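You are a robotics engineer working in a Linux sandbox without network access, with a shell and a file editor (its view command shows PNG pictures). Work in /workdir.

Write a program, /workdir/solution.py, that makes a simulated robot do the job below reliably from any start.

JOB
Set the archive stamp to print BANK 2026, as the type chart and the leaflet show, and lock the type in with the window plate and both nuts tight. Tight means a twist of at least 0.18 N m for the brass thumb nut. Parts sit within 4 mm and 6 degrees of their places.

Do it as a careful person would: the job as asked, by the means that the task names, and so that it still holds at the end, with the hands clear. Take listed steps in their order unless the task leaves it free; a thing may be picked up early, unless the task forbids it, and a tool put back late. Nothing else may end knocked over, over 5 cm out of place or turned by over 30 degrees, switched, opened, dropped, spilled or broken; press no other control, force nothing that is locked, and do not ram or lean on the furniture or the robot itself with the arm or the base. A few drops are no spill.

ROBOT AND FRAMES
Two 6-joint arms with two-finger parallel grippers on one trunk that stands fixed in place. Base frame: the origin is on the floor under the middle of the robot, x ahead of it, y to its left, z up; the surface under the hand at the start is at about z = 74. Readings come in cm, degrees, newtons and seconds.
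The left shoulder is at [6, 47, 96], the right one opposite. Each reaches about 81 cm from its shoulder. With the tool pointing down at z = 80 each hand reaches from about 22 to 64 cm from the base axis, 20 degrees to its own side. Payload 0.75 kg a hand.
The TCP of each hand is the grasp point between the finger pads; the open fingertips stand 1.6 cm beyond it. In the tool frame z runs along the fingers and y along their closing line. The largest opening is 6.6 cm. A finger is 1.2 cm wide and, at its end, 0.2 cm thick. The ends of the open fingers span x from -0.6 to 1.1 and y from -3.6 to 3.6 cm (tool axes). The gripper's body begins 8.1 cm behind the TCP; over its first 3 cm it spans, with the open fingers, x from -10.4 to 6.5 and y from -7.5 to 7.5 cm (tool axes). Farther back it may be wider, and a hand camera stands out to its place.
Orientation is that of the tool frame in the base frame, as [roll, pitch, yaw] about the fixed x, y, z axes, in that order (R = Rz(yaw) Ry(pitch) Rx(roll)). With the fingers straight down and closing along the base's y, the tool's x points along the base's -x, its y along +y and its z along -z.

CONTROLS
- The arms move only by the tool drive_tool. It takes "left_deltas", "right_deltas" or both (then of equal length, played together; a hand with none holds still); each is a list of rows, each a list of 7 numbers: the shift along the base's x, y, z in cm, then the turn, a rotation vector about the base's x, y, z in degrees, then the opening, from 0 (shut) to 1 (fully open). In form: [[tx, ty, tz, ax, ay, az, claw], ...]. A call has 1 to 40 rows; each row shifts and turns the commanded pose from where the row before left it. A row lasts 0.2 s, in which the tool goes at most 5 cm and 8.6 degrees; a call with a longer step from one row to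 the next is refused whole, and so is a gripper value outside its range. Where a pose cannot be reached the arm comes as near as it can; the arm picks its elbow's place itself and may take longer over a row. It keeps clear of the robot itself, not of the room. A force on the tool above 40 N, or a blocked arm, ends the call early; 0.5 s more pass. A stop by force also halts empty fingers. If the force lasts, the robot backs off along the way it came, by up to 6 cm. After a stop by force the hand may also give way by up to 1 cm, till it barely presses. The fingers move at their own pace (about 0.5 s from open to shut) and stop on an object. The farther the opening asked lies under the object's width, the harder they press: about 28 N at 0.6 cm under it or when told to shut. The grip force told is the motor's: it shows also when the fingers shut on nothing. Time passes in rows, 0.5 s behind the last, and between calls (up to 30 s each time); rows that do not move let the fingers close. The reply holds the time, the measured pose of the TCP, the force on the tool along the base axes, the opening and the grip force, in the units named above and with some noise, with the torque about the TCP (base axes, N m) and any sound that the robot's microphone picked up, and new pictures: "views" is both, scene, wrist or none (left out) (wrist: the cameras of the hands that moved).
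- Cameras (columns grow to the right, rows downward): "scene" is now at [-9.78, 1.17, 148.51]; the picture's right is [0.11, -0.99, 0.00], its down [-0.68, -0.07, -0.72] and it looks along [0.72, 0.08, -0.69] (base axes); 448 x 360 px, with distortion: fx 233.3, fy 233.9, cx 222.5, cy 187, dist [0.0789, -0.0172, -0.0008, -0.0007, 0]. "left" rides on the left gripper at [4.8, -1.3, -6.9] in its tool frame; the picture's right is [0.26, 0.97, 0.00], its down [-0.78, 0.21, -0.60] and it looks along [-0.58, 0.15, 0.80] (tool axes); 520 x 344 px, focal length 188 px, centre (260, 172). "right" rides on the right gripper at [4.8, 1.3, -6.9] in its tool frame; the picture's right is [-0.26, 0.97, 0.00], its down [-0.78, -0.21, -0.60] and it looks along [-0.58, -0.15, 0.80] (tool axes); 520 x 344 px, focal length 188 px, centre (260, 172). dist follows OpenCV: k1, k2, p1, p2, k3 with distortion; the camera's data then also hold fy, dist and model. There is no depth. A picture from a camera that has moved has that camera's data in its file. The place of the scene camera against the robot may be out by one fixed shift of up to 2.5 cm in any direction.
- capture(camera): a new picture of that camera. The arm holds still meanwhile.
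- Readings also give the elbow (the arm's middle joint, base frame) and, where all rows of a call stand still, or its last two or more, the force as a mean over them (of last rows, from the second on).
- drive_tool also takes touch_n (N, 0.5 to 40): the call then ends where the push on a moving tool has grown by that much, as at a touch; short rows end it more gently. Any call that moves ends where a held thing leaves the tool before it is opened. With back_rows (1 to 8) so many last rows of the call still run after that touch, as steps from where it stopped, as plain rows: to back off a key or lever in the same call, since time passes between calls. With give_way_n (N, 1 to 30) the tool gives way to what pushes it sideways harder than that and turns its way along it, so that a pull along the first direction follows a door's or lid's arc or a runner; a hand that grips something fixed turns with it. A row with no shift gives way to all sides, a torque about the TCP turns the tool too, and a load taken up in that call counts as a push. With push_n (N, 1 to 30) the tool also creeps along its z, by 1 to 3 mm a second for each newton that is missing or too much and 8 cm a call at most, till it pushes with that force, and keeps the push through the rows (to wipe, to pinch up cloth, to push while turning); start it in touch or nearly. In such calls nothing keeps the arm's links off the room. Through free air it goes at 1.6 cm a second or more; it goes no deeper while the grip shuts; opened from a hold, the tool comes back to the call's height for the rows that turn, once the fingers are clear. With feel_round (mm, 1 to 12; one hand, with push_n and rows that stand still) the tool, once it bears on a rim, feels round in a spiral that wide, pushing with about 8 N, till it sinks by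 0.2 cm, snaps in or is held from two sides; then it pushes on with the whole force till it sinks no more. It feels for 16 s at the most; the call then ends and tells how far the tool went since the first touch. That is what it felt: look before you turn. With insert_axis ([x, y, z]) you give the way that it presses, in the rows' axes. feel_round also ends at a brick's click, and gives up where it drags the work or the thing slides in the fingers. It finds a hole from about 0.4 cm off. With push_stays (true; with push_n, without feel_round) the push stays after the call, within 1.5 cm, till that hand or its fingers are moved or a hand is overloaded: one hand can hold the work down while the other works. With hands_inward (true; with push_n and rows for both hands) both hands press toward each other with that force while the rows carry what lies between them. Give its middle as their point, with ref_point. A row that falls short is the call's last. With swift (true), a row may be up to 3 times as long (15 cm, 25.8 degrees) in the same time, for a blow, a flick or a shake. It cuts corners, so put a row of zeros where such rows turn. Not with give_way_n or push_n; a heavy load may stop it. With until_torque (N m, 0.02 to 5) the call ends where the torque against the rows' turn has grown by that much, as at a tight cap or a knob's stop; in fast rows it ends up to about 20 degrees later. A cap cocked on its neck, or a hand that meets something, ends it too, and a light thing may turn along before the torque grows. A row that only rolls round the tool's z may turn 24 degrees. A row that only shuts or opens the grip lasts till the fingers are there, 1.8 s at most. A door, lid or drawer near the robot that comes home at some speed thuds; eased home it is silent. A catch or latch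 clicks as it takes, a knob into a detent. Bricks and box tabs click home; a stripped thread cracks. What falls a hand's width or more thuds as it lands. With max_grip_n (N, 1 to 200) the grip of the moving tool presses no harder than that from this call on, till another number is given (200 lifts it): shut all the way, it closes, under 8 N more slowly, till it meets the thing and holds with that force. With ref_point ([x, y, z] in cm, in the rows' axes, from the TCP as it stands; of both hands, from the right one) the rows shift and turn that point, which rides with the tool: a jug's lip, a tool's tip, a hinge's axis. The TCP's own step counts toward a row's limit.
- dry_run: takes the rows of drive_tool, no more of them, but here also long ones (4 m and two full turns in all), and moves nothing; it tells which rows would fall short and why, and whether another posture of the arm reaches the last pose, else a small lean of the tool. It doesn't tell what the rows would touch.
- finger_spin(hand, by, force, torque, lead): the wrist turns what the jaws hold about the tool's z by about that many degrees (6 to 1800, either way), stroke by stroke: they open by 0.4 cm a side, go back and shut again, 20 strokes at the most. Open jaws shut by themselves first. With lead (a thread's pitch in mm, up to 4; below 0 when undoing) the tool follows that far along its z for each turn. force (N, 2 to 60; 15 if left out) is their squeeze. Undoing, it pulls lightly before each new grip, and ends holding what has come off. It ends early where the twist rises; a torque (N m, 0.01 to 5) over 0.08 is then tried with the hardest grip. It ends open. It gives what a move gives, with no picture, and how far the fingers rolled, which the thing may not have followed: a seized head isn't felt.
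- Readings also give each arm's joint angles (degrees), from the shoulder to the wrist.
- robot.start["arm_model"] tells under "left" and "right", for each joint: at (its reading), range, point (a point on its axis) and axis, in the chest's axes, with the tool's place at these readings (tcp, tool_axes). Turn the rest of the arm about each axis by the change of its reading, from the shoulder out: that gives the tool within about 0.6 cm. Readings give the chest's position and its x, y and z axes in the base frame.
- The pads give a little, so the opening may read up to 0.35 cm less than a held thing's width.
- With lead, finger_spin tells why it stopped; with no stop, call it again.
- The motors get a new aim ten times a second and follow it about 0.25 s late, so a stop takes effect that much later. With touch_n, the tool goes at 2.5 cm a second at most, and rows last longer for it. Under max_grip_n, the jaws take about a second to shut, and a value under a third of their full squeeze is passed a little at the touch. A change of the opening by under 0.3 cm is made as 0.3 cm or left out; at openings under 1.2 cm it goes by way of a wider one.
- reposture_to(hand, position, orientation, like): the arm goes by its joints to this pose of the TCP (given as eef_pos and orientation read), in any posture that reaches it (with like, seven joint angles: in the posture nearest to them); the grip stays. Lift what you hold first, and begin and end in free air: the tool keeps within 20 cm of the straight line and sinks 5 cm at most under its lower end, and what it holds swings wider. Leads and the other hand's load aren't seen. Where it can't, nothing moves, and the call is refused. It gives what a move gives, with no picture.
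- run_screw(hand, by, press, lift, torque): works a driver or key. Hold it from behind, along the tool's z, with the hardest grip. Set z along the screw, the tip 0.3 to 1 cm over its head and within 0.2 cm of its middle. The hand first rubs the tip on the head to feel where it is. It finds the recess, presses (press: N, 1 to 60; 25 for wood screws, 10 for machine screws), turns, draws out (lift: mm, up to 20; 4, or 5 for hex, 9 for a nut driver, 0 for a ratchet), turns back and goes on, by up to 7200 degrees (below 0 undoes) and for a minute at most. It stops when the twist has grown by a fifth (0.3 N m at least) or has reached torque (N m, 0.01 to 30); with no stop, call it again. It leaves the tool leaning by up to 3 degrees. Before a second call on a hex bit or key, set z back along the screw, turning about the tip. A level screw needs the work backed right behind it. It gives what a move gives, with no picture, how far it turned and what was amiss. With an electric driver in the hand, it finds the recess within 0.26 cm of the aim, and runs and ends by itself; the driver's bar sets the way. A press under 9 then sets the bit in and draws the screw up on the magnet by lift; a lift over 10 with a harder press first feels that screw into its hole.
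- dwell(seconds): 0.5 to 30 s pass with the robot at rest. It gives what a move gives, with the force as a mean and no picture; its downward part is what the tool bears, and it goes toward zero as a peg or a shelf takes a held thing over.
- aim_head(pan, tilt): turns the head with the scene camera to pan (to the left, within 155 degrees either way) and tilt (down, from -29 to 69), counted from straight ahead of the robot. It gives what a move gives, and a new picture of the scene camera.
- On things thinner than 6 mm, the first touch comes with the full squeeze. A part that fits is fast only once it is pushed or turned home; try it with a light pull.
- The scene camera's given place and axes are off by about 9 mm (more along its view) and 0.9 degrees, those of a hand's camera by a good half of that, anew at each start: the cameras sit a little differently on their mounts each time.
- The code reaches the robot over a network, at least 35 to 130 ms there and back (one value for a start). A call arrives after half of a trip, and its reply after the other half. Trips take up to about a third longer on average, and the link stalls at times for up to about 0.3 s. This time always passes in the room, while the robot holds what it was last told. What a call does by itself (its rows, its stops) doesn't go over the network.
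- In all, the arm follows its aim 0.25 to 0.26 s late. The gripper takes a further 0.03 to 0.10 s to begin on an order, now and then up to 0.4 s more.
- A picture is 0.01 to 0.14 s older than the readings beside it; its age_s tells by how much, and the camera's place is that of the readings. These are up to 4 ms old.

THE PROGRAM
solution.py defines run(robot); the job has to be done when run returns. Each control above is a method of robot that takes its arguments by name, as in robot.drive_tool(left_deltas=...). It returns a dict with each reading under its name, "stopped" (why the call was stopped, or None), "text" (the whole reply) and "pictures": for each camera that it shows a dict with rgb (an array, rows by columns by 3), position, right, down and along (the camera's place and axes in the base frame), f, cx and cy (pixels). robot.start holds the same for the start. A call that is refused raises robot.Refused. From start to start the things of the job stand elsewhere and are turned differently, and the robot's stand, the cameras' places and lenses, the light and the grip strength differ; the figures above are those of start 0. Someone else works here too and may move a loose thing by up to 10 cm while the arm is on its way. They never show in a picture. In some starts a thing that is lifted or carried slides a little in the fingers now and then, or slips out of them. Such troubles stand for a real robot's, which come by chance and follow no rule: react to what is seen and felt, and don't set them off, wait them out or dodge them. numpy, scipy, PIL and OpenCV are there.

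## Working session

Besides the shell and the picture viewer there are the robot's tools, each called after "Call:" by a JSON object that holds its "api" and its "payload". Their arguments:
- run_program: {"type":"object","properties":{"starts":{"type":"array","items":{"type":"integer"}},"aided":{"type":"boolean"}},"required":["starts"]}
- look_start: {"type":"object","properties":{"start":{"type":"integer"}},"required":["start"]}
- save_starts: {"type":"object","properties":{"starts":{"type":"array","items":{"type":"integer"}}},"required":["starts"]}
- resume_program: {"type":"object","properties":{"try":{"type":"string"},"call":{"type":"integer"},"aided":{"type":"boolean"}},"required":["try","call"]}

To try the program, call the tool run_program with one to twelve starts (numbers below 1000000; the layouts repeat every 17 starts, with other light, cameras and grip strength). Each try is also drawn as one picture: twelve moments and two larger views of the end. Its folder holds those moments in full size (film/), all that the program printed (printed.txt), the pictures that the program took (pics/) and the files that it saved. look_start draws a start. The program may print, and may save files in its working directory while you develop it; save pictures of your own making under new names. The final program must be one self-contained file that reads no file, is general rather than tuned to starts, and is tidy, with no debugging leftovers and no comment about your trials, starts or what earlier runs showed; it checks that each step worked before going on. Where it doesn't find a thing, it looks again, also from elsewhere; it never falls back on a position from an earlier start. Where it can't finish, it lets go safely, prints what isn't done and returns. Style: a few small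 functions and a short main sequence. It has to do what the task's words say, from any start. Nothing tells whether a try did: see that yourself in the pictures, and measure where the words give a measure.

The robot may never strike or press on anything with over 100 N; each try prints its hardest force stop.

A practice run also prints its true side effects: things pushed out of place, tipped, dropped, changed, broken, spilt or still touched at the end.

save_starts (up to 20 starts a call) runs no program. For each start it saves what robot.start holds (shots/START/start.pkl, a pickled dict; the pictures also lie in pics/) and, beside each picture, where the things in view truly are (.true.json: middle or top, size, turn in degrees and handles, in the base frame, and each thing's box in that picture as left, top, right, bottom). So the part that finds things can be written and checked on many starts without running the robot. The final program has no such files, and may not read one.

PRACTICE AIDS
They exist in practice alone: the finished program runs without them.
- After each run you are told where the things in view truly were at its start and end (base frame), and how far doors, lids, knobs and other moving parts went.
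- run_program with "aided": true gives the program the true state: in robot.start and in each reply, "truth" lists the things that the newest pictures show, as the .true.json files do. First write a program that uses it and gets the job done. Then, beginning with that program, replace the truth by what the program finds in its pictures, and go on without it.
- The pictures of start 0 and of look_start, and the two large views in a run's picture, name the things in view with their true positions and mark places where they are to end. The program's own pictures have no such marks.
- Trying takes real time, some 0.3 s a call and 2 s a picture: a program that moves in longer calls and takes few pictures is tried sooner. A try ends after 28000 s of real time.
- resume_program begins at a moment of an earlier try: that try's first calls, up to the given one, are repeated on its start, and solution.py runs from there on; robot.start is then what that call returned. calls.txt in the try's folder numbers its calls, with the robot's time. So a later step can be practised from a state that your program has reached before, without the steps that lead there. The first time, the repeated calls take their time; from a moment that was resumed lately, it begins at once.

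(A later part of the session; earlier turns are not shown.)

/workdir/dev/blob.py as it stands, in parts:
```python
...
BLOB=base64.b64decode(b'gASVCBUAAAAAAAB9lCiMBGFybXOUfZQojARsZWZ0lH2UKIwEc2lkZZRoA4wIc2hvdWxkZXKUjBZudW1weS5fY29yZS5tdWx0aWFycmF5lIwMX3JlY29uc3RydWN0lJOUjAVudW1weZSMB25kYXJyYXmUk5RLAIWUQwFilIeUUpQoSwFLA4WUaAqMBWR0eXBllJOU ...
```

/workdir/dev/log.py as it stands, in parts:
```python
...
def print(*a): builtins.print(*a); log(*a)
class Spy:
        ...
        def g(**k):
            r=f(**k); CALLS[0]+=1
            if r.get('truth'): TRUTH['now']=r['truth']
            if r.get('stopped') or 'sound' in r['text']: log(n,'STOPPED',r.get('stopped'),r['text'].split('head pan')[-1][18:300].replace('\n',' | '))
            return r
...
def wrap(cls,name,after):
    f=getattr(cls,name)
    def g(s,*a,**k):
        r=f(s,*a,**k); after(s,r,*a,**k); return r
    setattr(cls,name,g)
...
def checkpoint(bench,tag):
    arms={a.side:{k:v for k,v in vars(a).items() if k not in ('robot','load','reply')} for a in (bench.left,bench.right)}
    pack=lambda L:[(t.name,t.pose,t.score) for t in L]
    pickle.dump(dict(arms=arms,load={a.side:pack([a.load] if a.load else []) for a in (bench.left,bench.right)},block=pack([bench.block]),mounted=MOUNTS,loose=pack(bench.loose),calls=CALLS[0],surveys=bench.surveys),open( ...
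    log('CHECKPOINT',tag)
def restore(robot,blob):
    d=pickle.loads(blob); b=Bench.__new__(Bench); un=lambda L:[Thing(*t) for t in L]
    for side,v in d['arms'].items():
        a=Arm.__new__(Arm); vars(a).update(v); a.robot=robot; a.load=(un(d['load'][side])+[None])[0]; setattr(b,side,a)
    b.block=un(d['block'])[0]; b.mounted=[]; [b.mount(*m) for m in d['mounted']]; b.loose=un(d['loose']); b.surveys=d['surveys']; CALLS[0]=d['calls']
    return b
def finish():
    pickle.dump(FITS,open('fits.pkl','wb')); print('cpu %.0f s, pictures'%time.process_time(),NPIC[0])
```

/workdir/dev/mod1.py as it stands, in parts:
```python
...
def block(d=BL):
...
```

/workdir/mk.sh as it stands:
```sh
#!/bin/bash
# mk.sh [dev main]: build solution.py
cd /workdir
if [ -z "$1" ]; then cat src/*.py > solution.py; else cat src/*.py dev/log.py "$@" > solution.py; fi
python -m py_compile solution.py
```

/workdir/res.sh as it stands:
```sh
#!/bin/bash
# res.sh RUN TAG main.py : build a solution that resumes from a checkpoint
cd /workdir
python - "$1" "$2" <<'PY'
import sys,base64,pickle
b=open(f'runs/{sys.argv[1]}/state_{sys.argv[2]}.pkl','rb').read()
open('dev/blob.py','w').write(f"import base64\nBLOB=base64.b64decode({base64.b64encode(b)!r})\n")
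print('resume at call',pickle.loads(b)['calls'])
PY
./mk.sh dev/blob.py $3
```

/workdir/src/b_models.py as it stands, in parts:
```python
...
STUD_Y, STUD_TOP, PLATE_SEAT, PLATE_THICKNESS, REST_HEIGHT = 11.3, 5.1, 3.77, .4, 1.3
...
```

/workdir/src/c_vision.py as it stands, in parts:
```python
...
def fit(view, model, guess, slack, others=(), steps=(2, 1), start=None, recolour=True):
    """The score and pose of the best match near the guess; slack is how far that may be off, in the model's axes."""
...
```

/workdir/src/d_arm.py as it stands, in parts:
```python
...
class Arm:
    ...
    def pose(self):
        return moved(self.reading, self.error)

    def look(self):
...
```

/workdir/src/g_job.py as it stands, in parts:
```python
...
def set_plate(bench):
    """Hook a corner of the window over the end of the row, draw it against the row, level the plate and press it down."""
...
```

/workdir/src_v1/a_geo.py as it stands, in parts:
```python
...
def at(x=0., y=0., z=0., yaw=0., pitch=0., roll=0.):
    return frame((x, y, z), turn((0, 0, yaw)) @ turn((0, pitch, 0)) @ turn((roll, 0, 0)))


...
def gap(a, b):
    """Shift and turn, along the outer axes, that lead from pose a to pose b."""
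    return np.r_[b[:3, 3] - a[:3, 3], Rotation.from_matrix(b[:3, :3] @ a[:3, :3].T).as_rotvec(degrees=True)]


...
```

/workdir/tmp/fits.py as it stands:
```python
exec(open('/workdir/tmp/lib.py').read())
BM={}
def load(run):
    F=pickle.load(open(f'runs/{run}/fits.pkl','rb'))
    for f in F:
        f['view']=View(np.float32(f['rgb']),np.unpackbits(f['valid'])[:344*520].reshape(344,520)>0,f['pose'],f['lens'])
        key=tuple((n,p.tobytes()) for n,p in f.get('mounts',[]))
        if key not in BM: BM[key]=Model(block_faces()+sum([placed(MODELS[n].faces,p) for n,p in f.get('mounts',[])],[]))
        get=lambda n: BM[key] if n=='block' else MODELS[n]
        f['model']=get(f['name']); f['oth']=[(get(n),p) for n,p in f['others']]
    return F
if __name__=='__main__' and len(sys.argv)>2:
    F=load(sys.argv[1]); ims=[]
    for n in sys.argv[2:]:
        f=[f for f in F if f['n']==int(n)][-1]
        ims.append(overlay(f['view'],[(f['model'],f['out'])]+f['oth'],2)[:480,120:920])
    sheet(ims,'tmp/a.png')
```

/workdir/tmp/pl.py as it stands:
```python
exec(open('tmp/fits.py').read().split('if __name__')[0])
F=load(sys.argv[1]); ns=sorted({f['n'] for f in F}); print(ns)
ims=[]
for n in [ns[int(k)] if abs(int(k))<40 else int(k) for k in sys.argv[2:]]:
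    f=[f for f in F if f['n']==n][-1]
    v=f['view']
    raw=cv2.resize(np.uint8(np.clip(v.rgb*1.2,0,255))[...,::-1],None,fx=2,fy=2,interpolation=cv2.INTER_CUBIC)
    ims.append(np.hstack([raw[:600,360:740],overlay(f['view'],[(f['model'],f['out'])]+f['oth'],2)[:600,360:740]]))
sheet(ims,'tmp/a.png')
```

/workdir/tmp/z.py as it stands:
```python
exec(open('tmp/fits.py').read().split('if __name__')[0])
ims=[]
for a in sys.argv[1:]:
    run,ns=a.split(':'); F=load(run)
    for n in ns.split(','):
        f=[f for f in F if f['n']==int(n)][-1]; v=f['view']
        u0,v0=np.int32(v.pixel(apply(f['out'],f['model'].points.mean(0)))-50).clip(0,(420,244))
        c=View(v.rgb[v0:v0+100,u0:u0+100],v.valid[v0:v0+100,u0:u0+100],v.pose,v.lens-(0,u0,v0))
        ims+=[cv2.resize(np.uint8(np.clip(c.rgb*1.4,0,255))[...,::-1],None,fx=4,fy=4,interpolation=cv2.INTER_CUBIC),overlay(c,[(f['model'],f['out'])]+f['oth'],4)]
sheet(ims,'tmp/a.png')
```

Call:
{"api": "run_program", "payload": {"starts": [1,6,9,10], "aided": true}}

```text
start 1: the program ran to its end; ended at 496 s after 320 calls; force stops 0; side effects: stamp frame is still touched; picture: runs/020_start1/film.png
truly, at the start (base frame, cm): letter b type middle [47.7, 35.8, 75.3], turned -91.0 degrees; letter a type middle [33.2, -3.8, 75.3], turned -100.0 degrees; letter n type middle [48.7, 46.7, 75.3], turned -67.0 degrees; letter k type middle [56.9, -23.4, 75.3], turned -55.0 degrees; type spacer middle [44.8, 31.9, 75.0], turned -102.0 degrees; figure two type middle [55.4, -3.1, 75.3], turned -77.0 degrees; figure nought type middle [37.2, 25.3, 75.3], turned -75.0 degrees; figure two type middle [42.4, 47.1, 75.3], turned -81.0 degrees; figure six type middle [41.2, -12.6, 75.3], turned -79.0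 degrees; window plate middle [56.0, 35.7, 75.5], turned -89.0 degrees; brass thumb nut middle [60.6, 1.9, 74.5], turned 121.0 degrees; brass thumb nut middle [57.7, -12.1, 74.5], turned 94.0 degrees; figure five type middle [43.0, 36.5, 75.3], turned -86.0 degrees; plate rest middle [56.0, 35.7, 74.6], turned -89.0 degrees; stamp block middle [45.0, 10.0, 76.6], turned -90.0 degrees; letter x type middle [49.0, -16.5, 75.3], turned -97.0 degrees
truly, at the end (base frame, cm): letter b type middle [44.9, 3.3, 78.3], turned -90.0 degrees; letter a type middle [44.9, 5.2, 78.3], turned -90.0 degrees; letter n type middle [44.9, 7.1, 78.3], turned -90.0 degrees; letter k type middle [44.9, 8.9, 78.3], turned -90.0 degrees; type spacer middle [44.9, 10.3, 78.0], turned -90.0 degrees; figure two type middle [44.9, 14.8, 78.3], turned -91.0 degrees; figure nought type middle [44.9, 13.2, 78.3], turned -91.0 degrees; figure two type middle [44.9, 11.6, 78.3], turned -90.0 degrees; figure six type middle [44.9, 16.4, 78.3], turned -91.0 degrees; window plate middle [44.9, 9.6, 82.6], turned -91.0 degrees; brass thumb nut middle [57.7, -12.1, 74.5], turned 94.0 degrees; stamp block middle [44.9, 9.9, 76.6], turned -90.0 degrees; figure five type middle [43.0, 36.5, 75.3], turned -86.0 degrees; plate rest middle [56.0, 35.7, 74.6], turned -89.0 degrees; letter x type middle [49.0, -16.5, 75.3], turned -97.0 degrees; type chart middle [80.6, -9.1, 83.5], turned -64.0 degrees
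plate:0.56 2:0.83 N:0.88 5:0.80 B:0.79 spacer:0.78 0:0.82 nut:0.84 2:0.84 A:0.83 nut:0.87 6:0.77 X:0.82 K:0.78
  above 0.02
SET B 0.93 [-0.08 -0.14 -0.21 0.75 1.78 0.19]
  above -0.19
SET A 0.93 [-0.05 -0.13 -0.13 -0.04 1.13 -0.15]
  above -0.12
SET N 0.94 [-0.06 -0.11 -0.16 -0.34 1.03 -0.05]
  above 0.10
SET K 0.93 [-0.04 -0.07 -0.03 -1.03 0.93 0.16]
  above -0.49
SET spacer 0.77 [-0.08 -0.06 -0.15 -0.48 1.78 0.09]
  above -0.00
SET 2 0.94 [-0.06 -0.02 -0.01 -0.01 0.62 0.44]
  above -0.12
SET 0 0.94 [-0.04 -0.04 -0.06 -0.38 0.99 -0.22]
  above -0.13
SET 2 0.94 [-0.04 -0.00 -0.05 -0.62 1.17 -0.51]
  above -0.07
SET 6 0.94 [-0.00 0.09 0.13 1.25 0.52 0.16]
  plate [0.27 -0.28 0.57 -0.72 -0.70 0.33]
  plate [0.21 -0.15 0.15 -0.92 -0.59 0.23]
SET plate 0.79 [0.01 -0.24 1.27 -0.69 -5.20 -0.09]
Traceback (most recent call last):
  File "solution.py", line 1077, in run
    set_plate(bench); checkpoint(bench,'p')
    ~~~~~~~~~^^^^^^^
  File "solution.py", line 950, in set_plate
    return leave_seated(bench, arm, at(z=PLATE_SEAT))
  File "solution.py", line 909, in leave_seated
    raise Trouble(f'{thing.name} did not lie in its place')
<run_path>.Trouble: plate did not lie in its place

cpu 28 s, pictures 80

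start 6: the program ran to its end; ended at 258 s after 173 calls; force stops 0; side effects: stamp type is still touched; picture: runs/020_start6/film.png
truly, at the start (base frame, cm): letter b type middle [51.1, 26.6, 75.3], turned -66.0 degrees; letter a type middle [56.3, 0.6, 75.3], turned -92.0 degrees; letter n type middle [35.1, 36.4, 75.3], turned -78.0 degrees; letter k type middle [49.5, -21.6, 75.3], turned -88.0 degrees; type spacer middle [36.3, 25.7, 75.0], turned -113.0 degrees; figure two type middle [41.2, -11.5, 75.3], turned -97.0 degrees; figure nought type middle [36.6, 31.8, 75.3], turned -115.0 degrees; figure two type middle [38.2, 45.7, 75.3], turned -73.0 degrees; figure six type middle [49.8, -12.0, 75.3], turned -108.0 degrees; window plate middle [58.9, 36.3, 75.5], turned -85.0 degrees; brass thumb nut middle [62.5, -4.0, 74.5], turned 71.0 degrees; brass thumb nut middle [56.0, -13.9, 74.5], turned 67.0 degrees; stamp block middle [45.0, 10.0, 76.6], turned -90.0 degrees; figure five type middle [43.0, 36.5, 75.3], turned -86.0 degrees; letter x type middle [49.0, -16.5, 75.3], turned -97.0 degrees; plate rest middle [58.9, 36.3, 74.6], turned -85.0 degrees
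truly, at the end (base frame, cm): letter b type middle [44.9, 3.3, 78.3], turned -90.0 degrees; letter a type middle [44.9, 5.2, 78.3], turned -90.0 degrees; letter n type middle [44.9, 7.1, 78.3], turned -90.0 degrees; letter k type middle [44.9, 9.1, 78.3], turned -89.0 degrees; type spacer middle [44.8, 10.8, 80.1], turned -91.0 degrees; figure two type middle [41.2, -11.5, 75.3], turned -97.0 degrees; figure nought type middle [36.6, 31.8, 75.3], turned -115.0 degrees; figure two type middle [38.2, 45.7, 75.3], turned -73.0 degrees; figure six type middle [49.8, -12.0, 75.3], turned -108.0 degrees; window plate middle [58.9, 36.3, 75.5], turned -85.0 degrees; brass thumb nut middle [62.5, -4.0, 74.5], turned 71.0 degrees; brass thumb nut middle [56.0, -13.9, 74.5], turned 67.0 degrees; stamp block middle [44.9, 9.9, 76.6], turned -90.0 degrees; figure five type middle [43.0, 36.5, 75.3], turned -86.0 degrees; letter x type middle [49.0, -16.5, 75.3], turned -97.0 degrees; plate rest middle [58.9, 36.3, 74.6], turned -85.0 degrees
plate:0.48 2:0.86 N:0.82 5:0.84 0:0.86 B:0.85 spacer:0.76 A:0.86 nut:0.88 2:0.78 6:0.81 nut:0.90 X:0.82 K:0.86
  above 0.12
SET B 0.94 [-0.02 0.12 0.07 0.70 1.27 0.11]
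  above -0.02
SET A 0.91 [-0.03 -0.08 -0.01 -0.87 0.76 0.05]
  above 0.15
SET N 0.93 [-0.06 0.10 0.16 -0.01 0.96 -0.04]
  above -0.15
SET K 0.92 [-0.07 0.07 0.03 -1.72 0.73 0.50]
Traceback (most recent call last):
  File "solution.py", line 1076, in run
    set_type(bench,name); checkpoint(bench,k+1)
    ~~~~~~~~^^^^^^^^^^^^
  File "solution.py", line 923, in set_type
    hover(bench, arm, piece(.4, .5, depth, 10), .6)
    ~~~~~^^^^^^^^^^^^^^^^^^^^^^^^^^^^^^^^^^^^^^^^^^
  File "solution.py", line 893, in hover
    bench.sight_load(arm, bench.sight_block(arm))
    ~~~~~~~~~~~~~~~~^^^^^^^^^^^^^^^^^^^^^^^^^^^^^
  File "solution.py", line 723, in sight_load
    raise Trouble(f'{thing.name} is not in the fingers as it should be')
<run_path>.Trouble: spacer is not in the fingers as it should be

cpu 16 s, pictures 51

start 9: the program ran to its end; ended at 63 s after 50 calls; force stops 0; side effects: none; picture: runs/020_start9/film.png
truly, at the start (base frame, cm): letter b type middle [49.0, 36.4, 75.3], turned -85.0 degrees; letter a type middle [30.3, 2.8, 75.3], turned -122.0 degrees; letter n type middle [33.9, 45.1, 75.3], turned -48.0 degrees; letter k type middle [42.7, -22.8, 75.3], turned -105.0 degrees; type spacer middle [33.9, 18.3, 75.0], turned -119.0 degrees; figure two type middle [36.7, -4.5, 75.3], turned -75.0 degrees; figure nought type middle [53.9, 29.9, 75.3], turned -72.0 degrees; figure two type middle [48.9, 30.9, 75.3], turned -91.0 degrees; figure six type middle [47.3, -9.2, 75.3], turned -67.0 degrees; window plate middle [60.6, 26.2, 75.5], turned -88.0 degrees; brass thumb nut middle [59.3, -4.4, 74.5], turned 85.0 degrees; brass thumb nut middle [67.4, -10.4, 74.5], turned 56.0 degrees; stamp block middle [45.0, 10.0, 76.6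], turned -90.0 degrees; figure five type middle [43.0, 36.5, 75.3], turned -86.0 degrees; letter x type middle [49.0, -16.5, 75.3], turned -97.0 degrees; plate rest middle [60.6, 26.2, 74.6], turned -88.0 degrees
truly, at the end (base frame, cm): letter b type middle [52.4, 43.7, 75.3], turned -73.0 degrees; letter a type middle [30.3, 2.8, 75.3], turned -122.0 degrees; letter n type middle [33.9, 45.1, 75.3], turned -48.0 degrees; letter k type middle [42.7, -22.8, 75.3], turned -105.0 degrees; type spacer middle [33.9, 18.3, 75.0], turned -119.0 degrees; figure two type middle [36.7, -4.5, 75.3], turned -75.0 degrees; figure nought type middle [53.9, 29.9, 75.3], turned -72.0 degrees; figure two type middle [48.9, 30.9, 75.3], turned -91.0 degrees; figure six type middle [47.3, -9.2, 75.3], turned -67.0 degrees; window plate middle [60.6, 26.2, 75.5], turned -88.0 degrees; brass thumb nut middle [59.3, -4.4, 74.5], turned 85.0 degrees; brass thumb nut middle [67.4, -10.4, 74.5], turned 56.0 degrees; figure five type middle [43.0, 36.5, 75.3], turned -86.0 degrees; plate rest middle [60.6, 26.2, 74.6], turned -88.0 degrees; leaflet middle [76.4, 39.3, 87.3], turned -91.0 degrees; stamp block middle [45.0, 10.0, 76.6], turned -90.0 degrees
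plate:0.46 N:0.83 5:0.82 B:0.80 2:0.79 0:0.82 spacer:0.77 A:0.87 2:0.82 nut:0.89 6:0.82 nut:0.89 X:0.85 K:0.85
Traceback (most recent call last):
  File "solution.py", line 1076, in run
    set_type(bench,name); checkpoint(bench,k+1)
    ~~~~~~~~^^^^^^^^^^^^
  File "solution.py", line 922, in set_type
    fetch(bench, name, arm, [-90])
    ~~~~~^^^^^^^^^^^^^^^^^^^^^^^^^
  File "solution.py", line 878, in fetch
    return take(bench, arm, thing, at(y=.3 * (name == 'spacer')) @ grip)
  File "solution.py", line 808, in take
    bench.sight(arm, thing)
    ~~~~~~~~~~~^^^^^^^^^^^^
  File "solution.py", line 737, in sight
    raise Trouble(f'{thing.name} is no longer where it was')
<run_path>.Trouble: B is no longer where it was

cpu 8 s, pictures 23

start 10: the program ran to its end; ended at 135 s after 88 calls; force stops 0; side effects: none; picture: runs/020_start10/film.png
truly, at the start (base frame, cm): letter b type middle [48.8, 36.4, 75.3], turned -120.0 degrees; letter a type middle [30.3, -8.2, 75.3], turned -102.0 degrees; letter n type middle [35.3, 44.3, 75.3], turned -64.0 degrees; letter k type middle [38.1, -17.7, 75.3], turned -94.0 degrees; type spacer middle [32.7, 18.3, 75.0], turned -79.0 degrees; figure two type middle [43.0, -20.1, 75.3], turned -107.0 degrees; figure nought type middle [38.2, 27.2, 75.3], turned -92.0 degrees; figure two type middle [59.3, 41.1, 75.3], turned -73.0 degrees; figure six type middle [42.3, -11.3, 75.3], turned -74.0 degrees; window plate middle [56.0, 25.1, 75.5], turned -94.0 degrees; brass thumb nut middle [53.0, 0.0, 74.5], turned 109.0 degrees; brass thumb nut middle [58.2, -22.4, 74.5], turned 98.0 degrees; figure five type middle [43.0, 36.5, 75.3], turned -86.0 degrees; stamp block middle [45.0, 10.0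, 76.6], turned -90.0 degrees; letter x type middle [49.0, -16.5, 75.3], turned -97.0 degrees; plate rest middle [56.0, 25.1, 74.6], turned -94.0 degrees
truly, at the end (base frame, cm): letter b type middle [45.0, 3.3, 78.3], turned -90.0 degrees; letter a type middle [27.4, 2.2, 75.3], turned -90.0 degrees; letter n type middle [35.3, 44.3, 75.3], turned -64.0 degrees; letter k type middle [38.1, -17.7, 75.3], turned -94.0 degrees; figure two type middle [43.0, -20.1, 75.3], turned -107.0 degrees; figure nought type middle [38.2, 27.2, 75.3], turned -92.0 degrees; figure six type middle [42.3, -11.3, 75.3], turned -74.0 degrees; brass thumb nut middle [53.0, 0.0, 74.5], turned 109.0 degrees; brass thumb nut middle [58.2, -22.4, 74.5], turned 98.0 degrees; stamp block middle [45.0, 9.9, 76.6], turned -90.0 degrees; letter x type middle [49.0, -16.5, 75.3], turned -97.0 degrees; figure five type middle [43.0, 36.5, 75.3], turned -86.0 degrees
plate:0.49 N:0.87 2:0.85 B:0.85 5:0.83 0:0.83 spacer:0.48 spacer:0.77 nut:0.92 A:0.80 6:0.78 X:0.84 K:0.84 2:0.85 nut:0.94
  above -0.40
SET B 0.93 [-0.07 -0.17 -0.30 0.76 2.21 -0.18]
Traceback (most recent call last):
  File "solution.py", line 1076, in run
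    set_type(bench,name); checkpoint(bench,k+1)
    ~~~~~~~~^^^^^^^^^^^^
  File "solution.py", line 922, in set_type
    fetch(bench, name, arm, [-90])
    ~~~~~^^^^^^^^^^^^^^^^^^^^^^^^^
  File "solution.py", line 878, in fetch
    return take(bench, arm, thing, at(y=.3 * (name == 'spacer')) @ grip)
  File "solution.py", line 808, in take
    bench.sight(arm, thing)
    ~~~~~~~~~~~^^^^^^^^^^^^
  File "solution.py", line 737, in sight
    raise Trouble(f'{thing.name} is no longer where it was')
<run_path>.Trouble: A is no longer where it was

cpu 11 s, pictures 31
```

```bash
cd /workdir && tail -42 runs/020_start1/dev.txt | cut -c1-150 | grep -v "^ \|Traceback"; python tmp/pl.py 020_start1 -3 -2 -1
```

```text
[301]    fit block 0.85 [0.07 0.02 0.02 0.03 0.11 0.02]
[301]    error l [0.09 0.25 -0.30 0.89 -0.32 -0.16]
[301]    fit plate 0.81 [-0.00 0.08 0.01 -0.08 -0.14 -0.01]
[302]   l to [45.53 12.47 81.14] off [0.11 0.03 -0.08 -0.00 -0.03 0.08] w 4.51 sag [-0.05 -1.56 -0.62 0.06 0.29 -0.33] fr [0.09 1.25 0.35 0.17 0.22 0.
[303]   l to [45.53 12.47 80.34] off [0.10 0.05 0.30 0.10 0.17 0.08] w 4.51 sag [-0.05 -1.56 -0.62 0.06 0.29 -0.33] fr [0.09 1.25 0.35 0.17 0.22 0.21]
[304]   l to [45.46 11.82 80.34] off [0.36 0.30 0.34 -0.01 -0.14 0.69] w 4.51 sag [-0.05 -1.56 -0.62 0.06 0.29 -0.33] fr [0.09 1.25 0.35 0.17 0.22 0.2
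[305]   l to [45.44 11.94 80.21] off [0.40 0.14 0.46 -0.10 -0.43 0.82] w 4.51 sag [-0.05 -1.56 -0.62 0.06 0.29 -0.33] fr [0.09 1.25 0.35 0.17 0.22 0.2
[306]   l to [44.84 11.96 80.21] off [0.35 0.11 0.33 0.01 -0.33 0.42] w 4.51 sag [-0.05 -1.56 -0.62 0.06 0.29 -0.33] fr [0.09 1.25 0.35 0.17 0.22 0.21
[307]   l to [44.67 12.06 80.19] off [0.24 0.04 0.17 0.10 -0.03 0.33] w 4.51 sag [-0.05 -1.56 -0.62 0.06 0.29 -0.33] fr [0.09 1.25 0.35 0.17 0.22 0.21
[308]   l to [44.88 12.36 79.99] off [0.07 -0.25 0.38 0.10 -0.23 0.43] w 4.51 sag [-0.05 -1.56 -0.62 0.06 0.29 -0.33] fr [0.09 1.25 0.35 0.17 0.22 0.2
[309]   l to [44.89 12.61 79.79] off [0.07 -0.33 0.59 -0.51 -0.41 0.13] w 4.51 sag [-0.05 -1.56 -0.62 0.06 0.29 -0.33] fr [0.09 1.25 0.35 0.17 0.22 0.
[310]   l to [44.97 12.15 79.29] off [0.21 -0.07 1.06 -0.50 -0.31 0.13] w 4.51 sag [-0.05 -1.56 -0.62 0.06 0.29 -0.33] fr [0.09 1.25 0.35 0.17 0.22 0.
[311]   l to [44.87 12.26 78.61] off [0.32 -0.27 1.43 -0.63 -0.90 0.23] w 4.51 sag [-0.05 -1.56 -0.62 0.06 0.29 -0.33] fr [0.09 1.25 0.35 0.17 0.22 0.
[312]   l to [44.97 12.15 78.01] off [0.24 -0.27 1.54 -0.72 -0.70 0.33] w 4.51 sag [-0.05 -1.56 -0.62 0.06 0.29 -0.33] fr [0.09 1.25 0.35 0.17 0.22 0.
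[312]   plate [0.27 -0.28 0.57 -0.72 -0.70 0.33]
[313]   l to [44.99 12.75 78.01] off [0.17 -0.73 1.11 -0.92 -0.59 0.23] w 4.22 sag [-0.05 -1.56 -0.62 0.06 0.29 -0.33] fr [0.09 1.25 0.35 0.17 0.22 0.
[313]   plate [0.21 -0.15 0.15 -0.92 -0.59 0.23]
[315]    grip 5.619999999999999 5.63
[316]   l to [45.15 12.05 83.21] off [-0.00 -0.07 0.07 -0.10 -0.10 0.20] w 5.63 sag [-0.05 -1.56 -0.62 0.06 0.29 -0.33] fr [0.09 1.25 0.35 0.17 0.22 0
[317]    fit block 0.79 [-0.12 0.09 -0.04 0.31 0.93 -0.26]
[317]    error l [0.05 0.21 -0.28 0.55 -1.24 0.11]
[317]    fit plate 0.72 [-0.01 0.13 1.09 -0.33 -5.44 -0.07]
[317]    fit plate 0.79 [-0.22 -0.08 1.04 0.37 -4.59 -0.35]
[317]    fit plate 0.71 [0.40 0.25 0.56 -3.40 3.98 1.06]
[317]    fit plate 0.74 [0.14 0.19 0.44 -4.17 -9.70 -0.14]
[317]    fit plate 0.77 [-0.05 -0.08 1.07 -0.39 2.17 -0.03]
[317]    fit plate 0.78 [-0.50 -0.06 0.94 -0.51 -11.35 -0.24]
[317] SET plate 0.79 [0.01 -0.24 1.27 -0.69 -5.20 -0.09]
[318]   l to [44.98 11.92 80.27] off [0.09 0.08 0.07 0.09 -0.26 0.26] w 5.63 sag [-0.02 -1.53 -0.62 0.06 0.32 -0.22] fr [0.09 1.24 0.34 0.17 0.22 0.18
[319]    grip 0 4.51
[320]   l to [45.07 11.97 83.78] off [-0.09 0.09 -0.22 0.42 0.59 -0.09] w 4.51 sag [-0.04 -1.47 -0.67 -0.05 0.36 -0.07] fr [0.08 1.25 0.33 0.15 0.21 0
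<run_path>.Trouble: plate did not lie in its place

[320] cpu 28 s, pictures 80
[46, 48, 50, 55, 58, 68, 70, 72, 77, 79, 89, 91, 93, 98, 100, 110, 113, 115, 120, 127, 129, 137, 140, 150, 152, 154, 159, 161, 172, 174, 176, 181, 183, 193, 195, 197, 202, 204, 214, 217, 219, 224, 232, 234, 239, 241, 251, 254, 256, 263, 271, 273, 278, 280, 290, 292, 294, 299, 301, 317]
```

View /workdir/tmp/a.png

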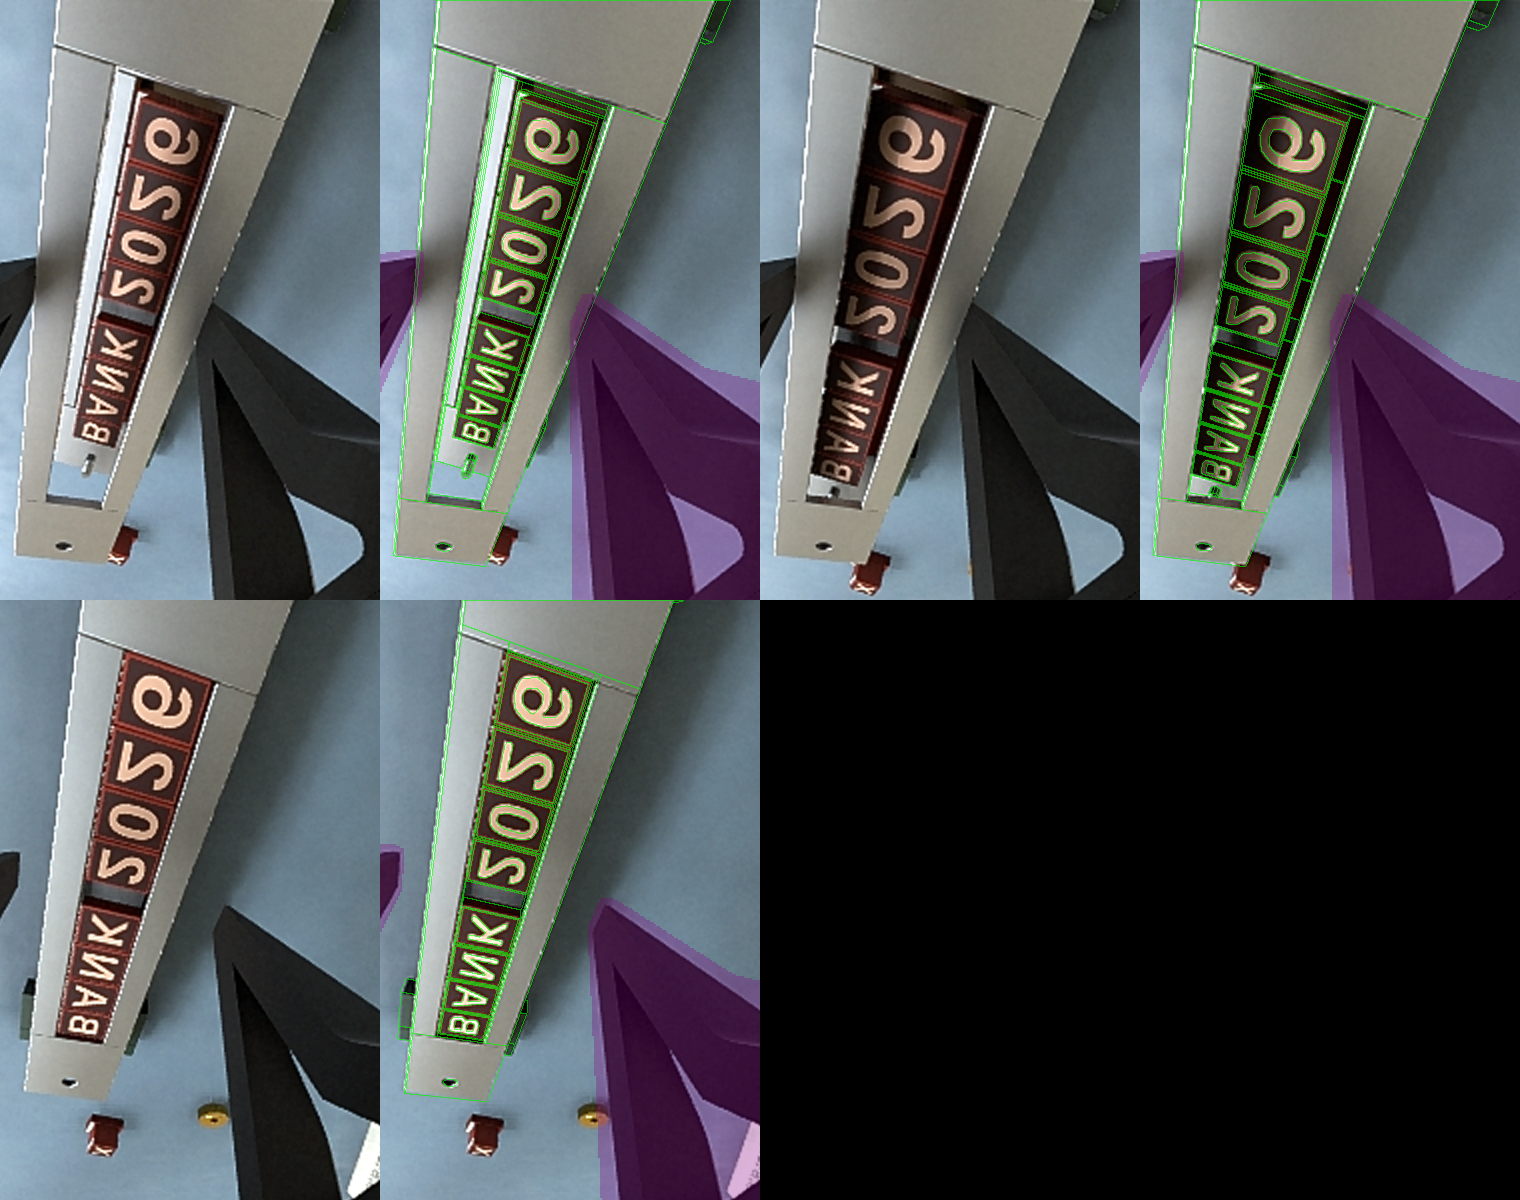

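```bash
cd /workdir && cat > dev/r2.py <<'E'
def tp(s,r,*g,**k):
    if s.load and s.load.name=='plate' and s.pose[2,3]<81.3 and abs(s.pose[0,3]-45)<2:
        F=s.reply['left_ft_force']
        v=s.look(); t=[t for t in TRUTH['now'] if t['name']=='window plate'][0]
        sc,p=fit(v,s.load.model,s.pose@s.hold,(.1,.2,.3,3,2,1),[B.block.body])
        seat=B.block.pose@at(z=PLATE_SEAT)
        print(gap(seat,g[-1]@s.hold)[:3],gap(seat,s.pose@s.hold)[:3],'vis',gap(seat,p),'w',s.width,F,t['centre'],t['yaw'],t['tilt'],t['foot_top_z'])
wrap(Arm,'glide',tp)
def run(robot):
    global B
    robot=Spy(robot)
    try:
        B=bench=restore(robot,BLOB)
        set_plate(bench); checkpoint(bench,'p')
    except Exception: print(traceback.format_exc())
    finish()
E
./res.sh 020_start1 9 dev/r2.py
```

```text
resume at call 290
```

Call:
{"api": "resume_program", "payload": {"try": "020_start1", "call": 290, "aided": true}}

```text
start 1: the program ran to its end; ended at 504 s after 44 calls; force stops 0; side effects: stamp frame is still touched; picture: runs/021_start1/film.png
truly, at the start (base frame, cm): letter b type middle [47.7, 35.8, 75.3], turned -91.0 degrees; letter a type middle [33.2, -3.8, 75.3], turned -100.0 degrees; letter n type middle [48.7, 46.7, 75.3], turned -67.0 degrees; letter k type middle [56.9, -23.4, 75.3], turned -55.0 degrees; type spacer middle [44.8, 31.9, 75.0], turned -102.0 degrees; figure two type middle [55.4, -3.1, 75.3], turned -77.0 degrees; figure nought type middle [37.2, 25.3, 75.3], turned -75.0 degrees; figure two type middle [42.4, 47.1, 75.3], turned -81.0 degrees; figure six type middle [41.2, -12.6, 75.3], turned -79.0 degrees; window plate middle [56.0, 35.7, 75.5], turned -89.0 degrees; brass thumb nut middle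 [60.6, 1.9, 74.5], turned 121.0 degrees; brass thumb nut middle [57.7, -12.1, 74.5], turned 94.0 degrees; figure five type middle [43.0, 36.5, 75.3], turned -86.0 degrees; plate rest middle [56.0, 35.7, 74.6], turned -89.0 degrees; stamp block middle [45.0, 10.0, 76.6], turned -90.0 degrees; letter x type middle [49.0, -16.5, 75.3], turned -97.0 degrees
truly, at the end (base frame, cm): letter b type middle [44.9, 3.3, 78.3], turned -90.0 degrees; letter a type middle [44.9, 5.2, 78.3], turned -90.0 degrees; letter n type middle [44.9, 7.1, 78.3], turned -90.0 degrees; letter k type middle [44.9, 8.9, 78.3], turned -90.0 degrees; type spacer middle [44.9, 10.3, 78.0], turned -90.0 degrees; figure two type middle [44.9, 14.8, 78.3], turned -90.0 degrees; figure nought type middle [44.9, 13.2, 78.3], turned -90.0 degrees; figure two type middle [44.9, 11.6, 78.3], turned -90.0 degrees; figure six type middle [45.0, 16.4, 78.3], turned -90.0 degrees; window plate middle [44.8, 9.9, 81.4], turned -90.0 degrees; brass thumb nut middle [57.7, -12.1, 74.5], turned 94.0 degrees; stamp block middle [44.9, 9.9, 76.6], turned -90.0 degrees; figure five type middle [43.0, 36.5, 75.3], turned -86.0 degrees; plate rest middle [56.0, 35.7, 74.6], turned -89.0 degrees; letter x type middle [49.0, -16.5, 75.3], turned -97.0 degrees; type chart middle [80.6, -9.1, 83.5], turned -64.0 degrees
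[0.38 0.29 2.50] [0.49 0.11 2.37] vis [0.49 0.10 2.38 -1.08 8.98 -0.07] w 4.51 [-13.2, 10.8, 0.2] [45.4, 9.9, 80.3] -90.0 10 [79.5, 81.1]
[0.38 0.29 2.50] [0.42 0.12 2.30] vis [0.42 0.11 2.31 -1.20 9.13 -0.03] w 4.51 [15.7, -13.6, -6.2] [45.3, 9.9, 80.2] -90.0 10 [79.4, 81.1]
[0.38 0.29 2.20] [0.37 0.25 2.26] vis [0.37 0.22 2.26 -1.00 8.64 0.18] w 4.51 [11.1, -8.2, -0.7] [45.3, 10.0, 80.2] -90.0 10 [79.3, 81.0]
[0.38 0.29 1.40] [0.40 0.27 1.72] vis [0.40 0.27 1.64 0.17 8.83 0.10] w 4.51 [-7.7, 6.1, 5.7] [45.3, 10.0, 79.6] -90.0 9 [79.0, 80.2]
[0.30 -0.36 1.40] [0.36 -0.29 1.72] vis [0.34 -0.29 1.64 0.25 9.98 0.08] w 4.51 [-15.5, 15.1, 3.8] [45.3, 9.5, 79.6] -90.0 10 [79.0, 80.2]
[0.28 -0.21 1.21] [0.34 -0.24 1.68] vis [0.33 -0.25 1.66 0.29 9.55 0.06] w 4.51 [-14.6, 12.4, 2.7] [45.3, 9.5, 79.6] -90.0 10 [79.0, 80.2]
[-0.32 -0.19 1.21] [-0.09 -0.20 1.68] vis [-0.10 -0.21 1.66 0.17 10.85 -0.17] w 4.51 [18.4, -13.0, -2.9] [44.9, 9.6, 79.6] -90.0 9 [79.1, 80.2]
[-0.30 -0.09 1.18] [-0.19 0.05 1.40] vis [-0.18 0.05 1.37 0.16 -0.48 -0.04] w 4.51 [16.9, -12.9, -4.9] [44.8, 9.8, 79.4] -90.0 1 [79.1, 79.6]
[-0.09 0.20 0.98] [-0.10 0.11 1.23] vis [-0.13 0.12 1.15 -0.55 -7.85 -0.05] w 4.51 [-7.1, 7.1, 4.3] [44.8, 9.9, 79.2] -90.0 1 [78.9, 79.5]
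[-0.08 0.45 0.78] [-0.12 0.28 0.89] vis [-0.14 0.29 0.89 -1.66 -6.87 0.17] w 4.51 [5.7, -4.5, 3.2] [44.8, 10.0, 78.9] -90.0 2 [78.3, 79.5]
[0.00 0.00 0.28] [-0.05 0.10 0.40] vis [-0.08 0.11 0.33 -0.41 -5.83 -0.21] w 4.51 [-12.5, 11.8, 0.8] [44.9, 9.8, 78.4] -90.0 1 [78.0, 78.8]
[-0.10 0.10 -0.40] [-0.04 0.08 0.15] vis [-0.07 0.10 0.14 -0.97 -6.35 -0.09] w 4.51 [6.3, -5.4, 13.8] [44.9, 9.8, 78.2] -90.0 1 [77.8, 78.7]
[0.00 0.00 -1.00] [0.04 0.07 -0.05] vis [0.03 0.09 -0.10 -0.11 -1.07 -0.38] w 4.51 [-19.9, 18.2, 13.5] [44.9, 9.8, 78.0] -90.0 0 [77.8, 78.2]
  plate [0.04 0.07 -0.05 -0.13 -0.25 0.34]
SET plate 0.72 [0.04 0.06 0.15 0.72 9.24 -0.05]
Traceback (most recent call last):
  File "solution.py", line 1070, in run
    set_plate(bench); checkpoint(bench,'p')
    ~~~~~~~~~^^^^^^^
  File "solution.py", line 950, in set_plate
    return leave_seated(bench, arm, at(z=PLATE_SEAT))
  File "solution.py", line 909, in leave_seated
    raise Trouble(f'{thing.name} did not lie in its place')
<run_path>.Trouble: plate did not lie in its place

cpu 13 s, pictures 18
```

```bash
cd /workdir && grep -v "^ \|Traceback" runs/020_start6/dev.txt | tail -22 | cut -c1-130;  grep -v "^ \|Traceback" runs/020_start9/dev.txt | tail -9 | cut -c1-130; grep -v "^ \|Traceback" runs/020_start10/dev.txt | tail -30 | cut -c1-130; python tmp/z.py 020_start6:163,165,171,173
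```

```text
[162] CHECKPOINT 4
[163]   l to [36.65 25.27 84.25] off [0.12 -0.02 0.22 -0.21 -0.47 -0.16] w 3.8 sag [0.13 -1.62 -0.45 -0.11 0.14 -0.04] fr [0.13 1.
[164]    recognise spacer 0.74 [35.56 25.54 73.59] -19
[164]    fit spacer 0.79 [-0.02 0.04 -0.27 0.46 -0.22 -0.21]
[164]    error l [-0.44 -0.38 -0.59 -0.15 -1.63 -0.32]
[165]   l to [35.62 25.77 80.25] off [0.06 -0.11 0.10 -0.04 0.23 0.30] w 3.8 sag [0.11 -1.34 -0.48 -0.19 0.29 -0.13] fr [0.13 1.16
[166]    fit spacer 0.75 [0.06 0.18 -0.28 0.77 -0.17 0.09]
[166]    error l [-0.39 -0.30 -0.31 -0.83 -1.22 -0.31]
[167]   l to [35.74 25.92 76.75] off [-0.05 -0.09 -0.01 0.08 -0.16 -0.17] w 3.8 sag [0.11 -1.42 -0.14 -0.02 -0.11 -0.00] fr [0.13 
[168]    grip 0 2.11
[169]   l to [35.68 25.82 80.20] off [-0.00 -0.03 0.17 -0.25 -0.12 -0.10] w 2.11 sag [0.22 -1.41 -0.16 -0.13 -0.05 0.11] fr [0.11 
[170]   l to [44.06 11.21 83.51] off [-0.02 0.11 -0.23 -0.02 0.03 -0.02] w 2.11 sag [0.20 -1.27 -0.21 -0.04 -0.04 -0.01] fr [0.11 
[171]    fit block 0.64 [0.01 0.08 0.46 -0.07 0.23 0.68]
[171]    error l [-0.42 -0.39 -0.77 -0.75 -1.44 -1.00]
[171]    fit spacer 0.45 [-0.01 0.07 -0.13 0.51 -0.03 -0.02]
[172]   l to [44.06 11.17 81.34] off [-0.01 -0.11 -0.11 -0.05 0.09 0.24] w 2.11 sag [0.14 -1.30 -0.55 -0.02 0.33 -0.07] fr [0.12 1
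[173]    fit block 0.57 [0.07 0.05 -0.10 -0.06 0.03 0.14]
[173]    error l [-0.49 -0.45 -0.67 -0.70 -1.47 -1.13]
[173]    fit spacer 0.43 [-0.02 -0.10 -0.12 0.11 -0.01 0.01]
<run_path>.Trouble: spacer is not in the fingers as it should be

[173] cpu 16 s, pictures 51
[47]   l to [48.33 36.42 84.40] off [0.06 0.03 0.03 0.12 0.11 -0.14] w 3.79 sag [0.01 -1.19 -0.76 -0.08 0.37 -0.05] fr [0.13 1.01 
[48]    recognise B 0.81 [48.43 36.94 74.06] 3
[48]    fit B 0.93 [0.00 0.05 0.27 -0.73 1.25 0.50]
[48]    error l [-0.51 0.25 -0.41 -0.89 -2.51 -0.02]
[49]   l to [48.44 36.89 80.40] off [0.06 -0.15 0.03 0.13 0.16 0.06] w 3.79 sag [-0.01 -1.28 -0.54 -0.16 0.14 -0.14] fr [0.12 1.00
[50]    fit B -0.00 [0.03 -0.05 -0.12 -0.16 -0.24 -0.05]
<run_path>.Trouble: B is no longer where it was

[50] cpu 8 s, pictures 23
[68]    fit B 0.23 [0.02 -0.07 -0.16 -1.04 1.24 -0.76]
[68] SET B 0.93 [-0.07 -0.17 -0.30 0.76 2.21 -0.18]
[68] CHECKPOINT 1
[69]   l to [32.01 46.99 91.00] off [-0.04 -0.03 0.51 0.12 -1.21 -0.48] w 3.48 sag [-0.09 -1.85 -0.22 0.19 -0.10 0.00] fr [0.10 1.
[70]   r to [30.65 -8.86 84.40] off [-0.05 -0.21 -0.50 -0.45 0.30 0.42] w 3.79 sag [-0.25 -0.72 -0.56 0.07 0.09 -0.24] fr [0.15 1.
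[71]    recognise A 0.77 [30.59 -8.95 74.29] -13
[71]    fit A 0.95 [0.00 -0.01 0.37 -1.48 -0.67 -0.02]
[71]    error r [0.05 -0.26 -0.37 1.59 0.33 0.01]
[72]   r to [30.61 -8.87 80.40] off [0.04 0.09 0.04 -0.20 0.13 -0.52] w 3.79 sag [-0.17 -1.09 -0.80 0.07 0.27 0.18] fr [0.15 1.10 
[73]    fit A 0.93 [0.00 0.04 -0.02 -0.05 0.49 0.08]
[73]    error r [-0.00 -0.26 -0.35 1.53 -0.16 0.02]
[74]   r to [30.62 -8.83 76.90] off [0.22 0.09 0.13 0.00 -0.13 0.00] w 3.79 sag [-0.18 -1.20 -0.55 0.06 0.03 -0.06] fr [0.15 1.08 
[75]   r to [30.62 -8.83 76.90] off [0.04 -0.03 -0.13 -0.07 0.00 -0.40] w 3.79 sag [-0.12 -1.25 -0.32 0.12 -0.12 -0.04] fr [0.14 1
[76]    grip 0 2.09
[77]   r to [30.61 -8.85 80.27] off [-0.02 0.15 -0.10 -0.13 0.33 0.40] w 2.09 sag [-0.10 -1.33 -0.30 0.14 -0.08 -0.21] fr [0.14 1.
[78]   r to [33.00 1.08 78.27] off [-0.10 -0.11 -0.05 0.10 -0.15 0.01] w 2.09 sag [-0.12 -1.54 -0.03 0.03 -0.28 0.02] fr [0.14 1.1
[79]    fit A 0.91 [-0.02 -0.03 -0.08 -0.54 0.11 -0.00]
[80]   r to [33.01 1.08 76.35] off [-0.05 -0.06 0.39 -0.23 0.27 -0.19] w 2.09 sag [-0.17 -1.18 -0.82 0.10 0.28 -0.05] fr [0.14 1.1
[82]    grip 3.8899999999999997 3.89
[83]   r to [32.98 1.02 80.74] off [0.12 -0.06 -0.35 -0.50 0.40 -0.00] w 3.89 sag [-0.17 -1.18 -0.82 0.10 0.28 -0.05] fr [0.14 1.1
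[84]   r to [32.01 -47.01 91.00] off [0.23 -0.12 0.75 0.13 -1.47 0.18] w 3.89 sag [-0.09 -1.57 -0.38 0.05 -0.06 0.04] fr [0.14 1.2
[85]   l to [32.93 0.85 84.40] off [-0.01 0.01 -0.36 0.12 0.29 0.21] w 3.79 sag [0.02 -1.05 -0.43 0.08 -0.04 -0.23] fr [0.11 1.09 
[86]    recognise A 0.82 [32.73 2.08 73.47] 5
[86]    fit A 0.95 [-0.01 0.03 -0.28 0.70 -0.02 -0.13]
[86]    error l [0.09 -0.12 -0.42 -1.18 -1.34 0.22]
[87]   l to [32.73 2.01 80.40] off [0.05 -0.07 0.06 -0.07 -0.15 0.20] w 3.79 sag [-0.03 -1.38 -0.39 0.24 0.04 -0.16] fr [0.11 1.08
[88]    fit A 0.26 [-0.13 -0.03 -0.15 -0.52 -0.04 -2.24]
<run_path>.Trouble: A is no longer where it was

[88] cpu 11 s, pictures 31Traceback (most recent call last):
  File "/workdir/tmp/z.py", line 6, in <module>
    f=[f for f in F if f['n']==int(n)][-1]; v=f['view']
      ~~~~~~~~~~~~~~~~~~~~~~~~~~~~~~~~^^^^
IndexError: list index out of range
```

```bash
cd /workdir && python tmp/z.py 020_start6:164,166,171,173 020_start1:174,176,181,183
```

```text
(no output)
```

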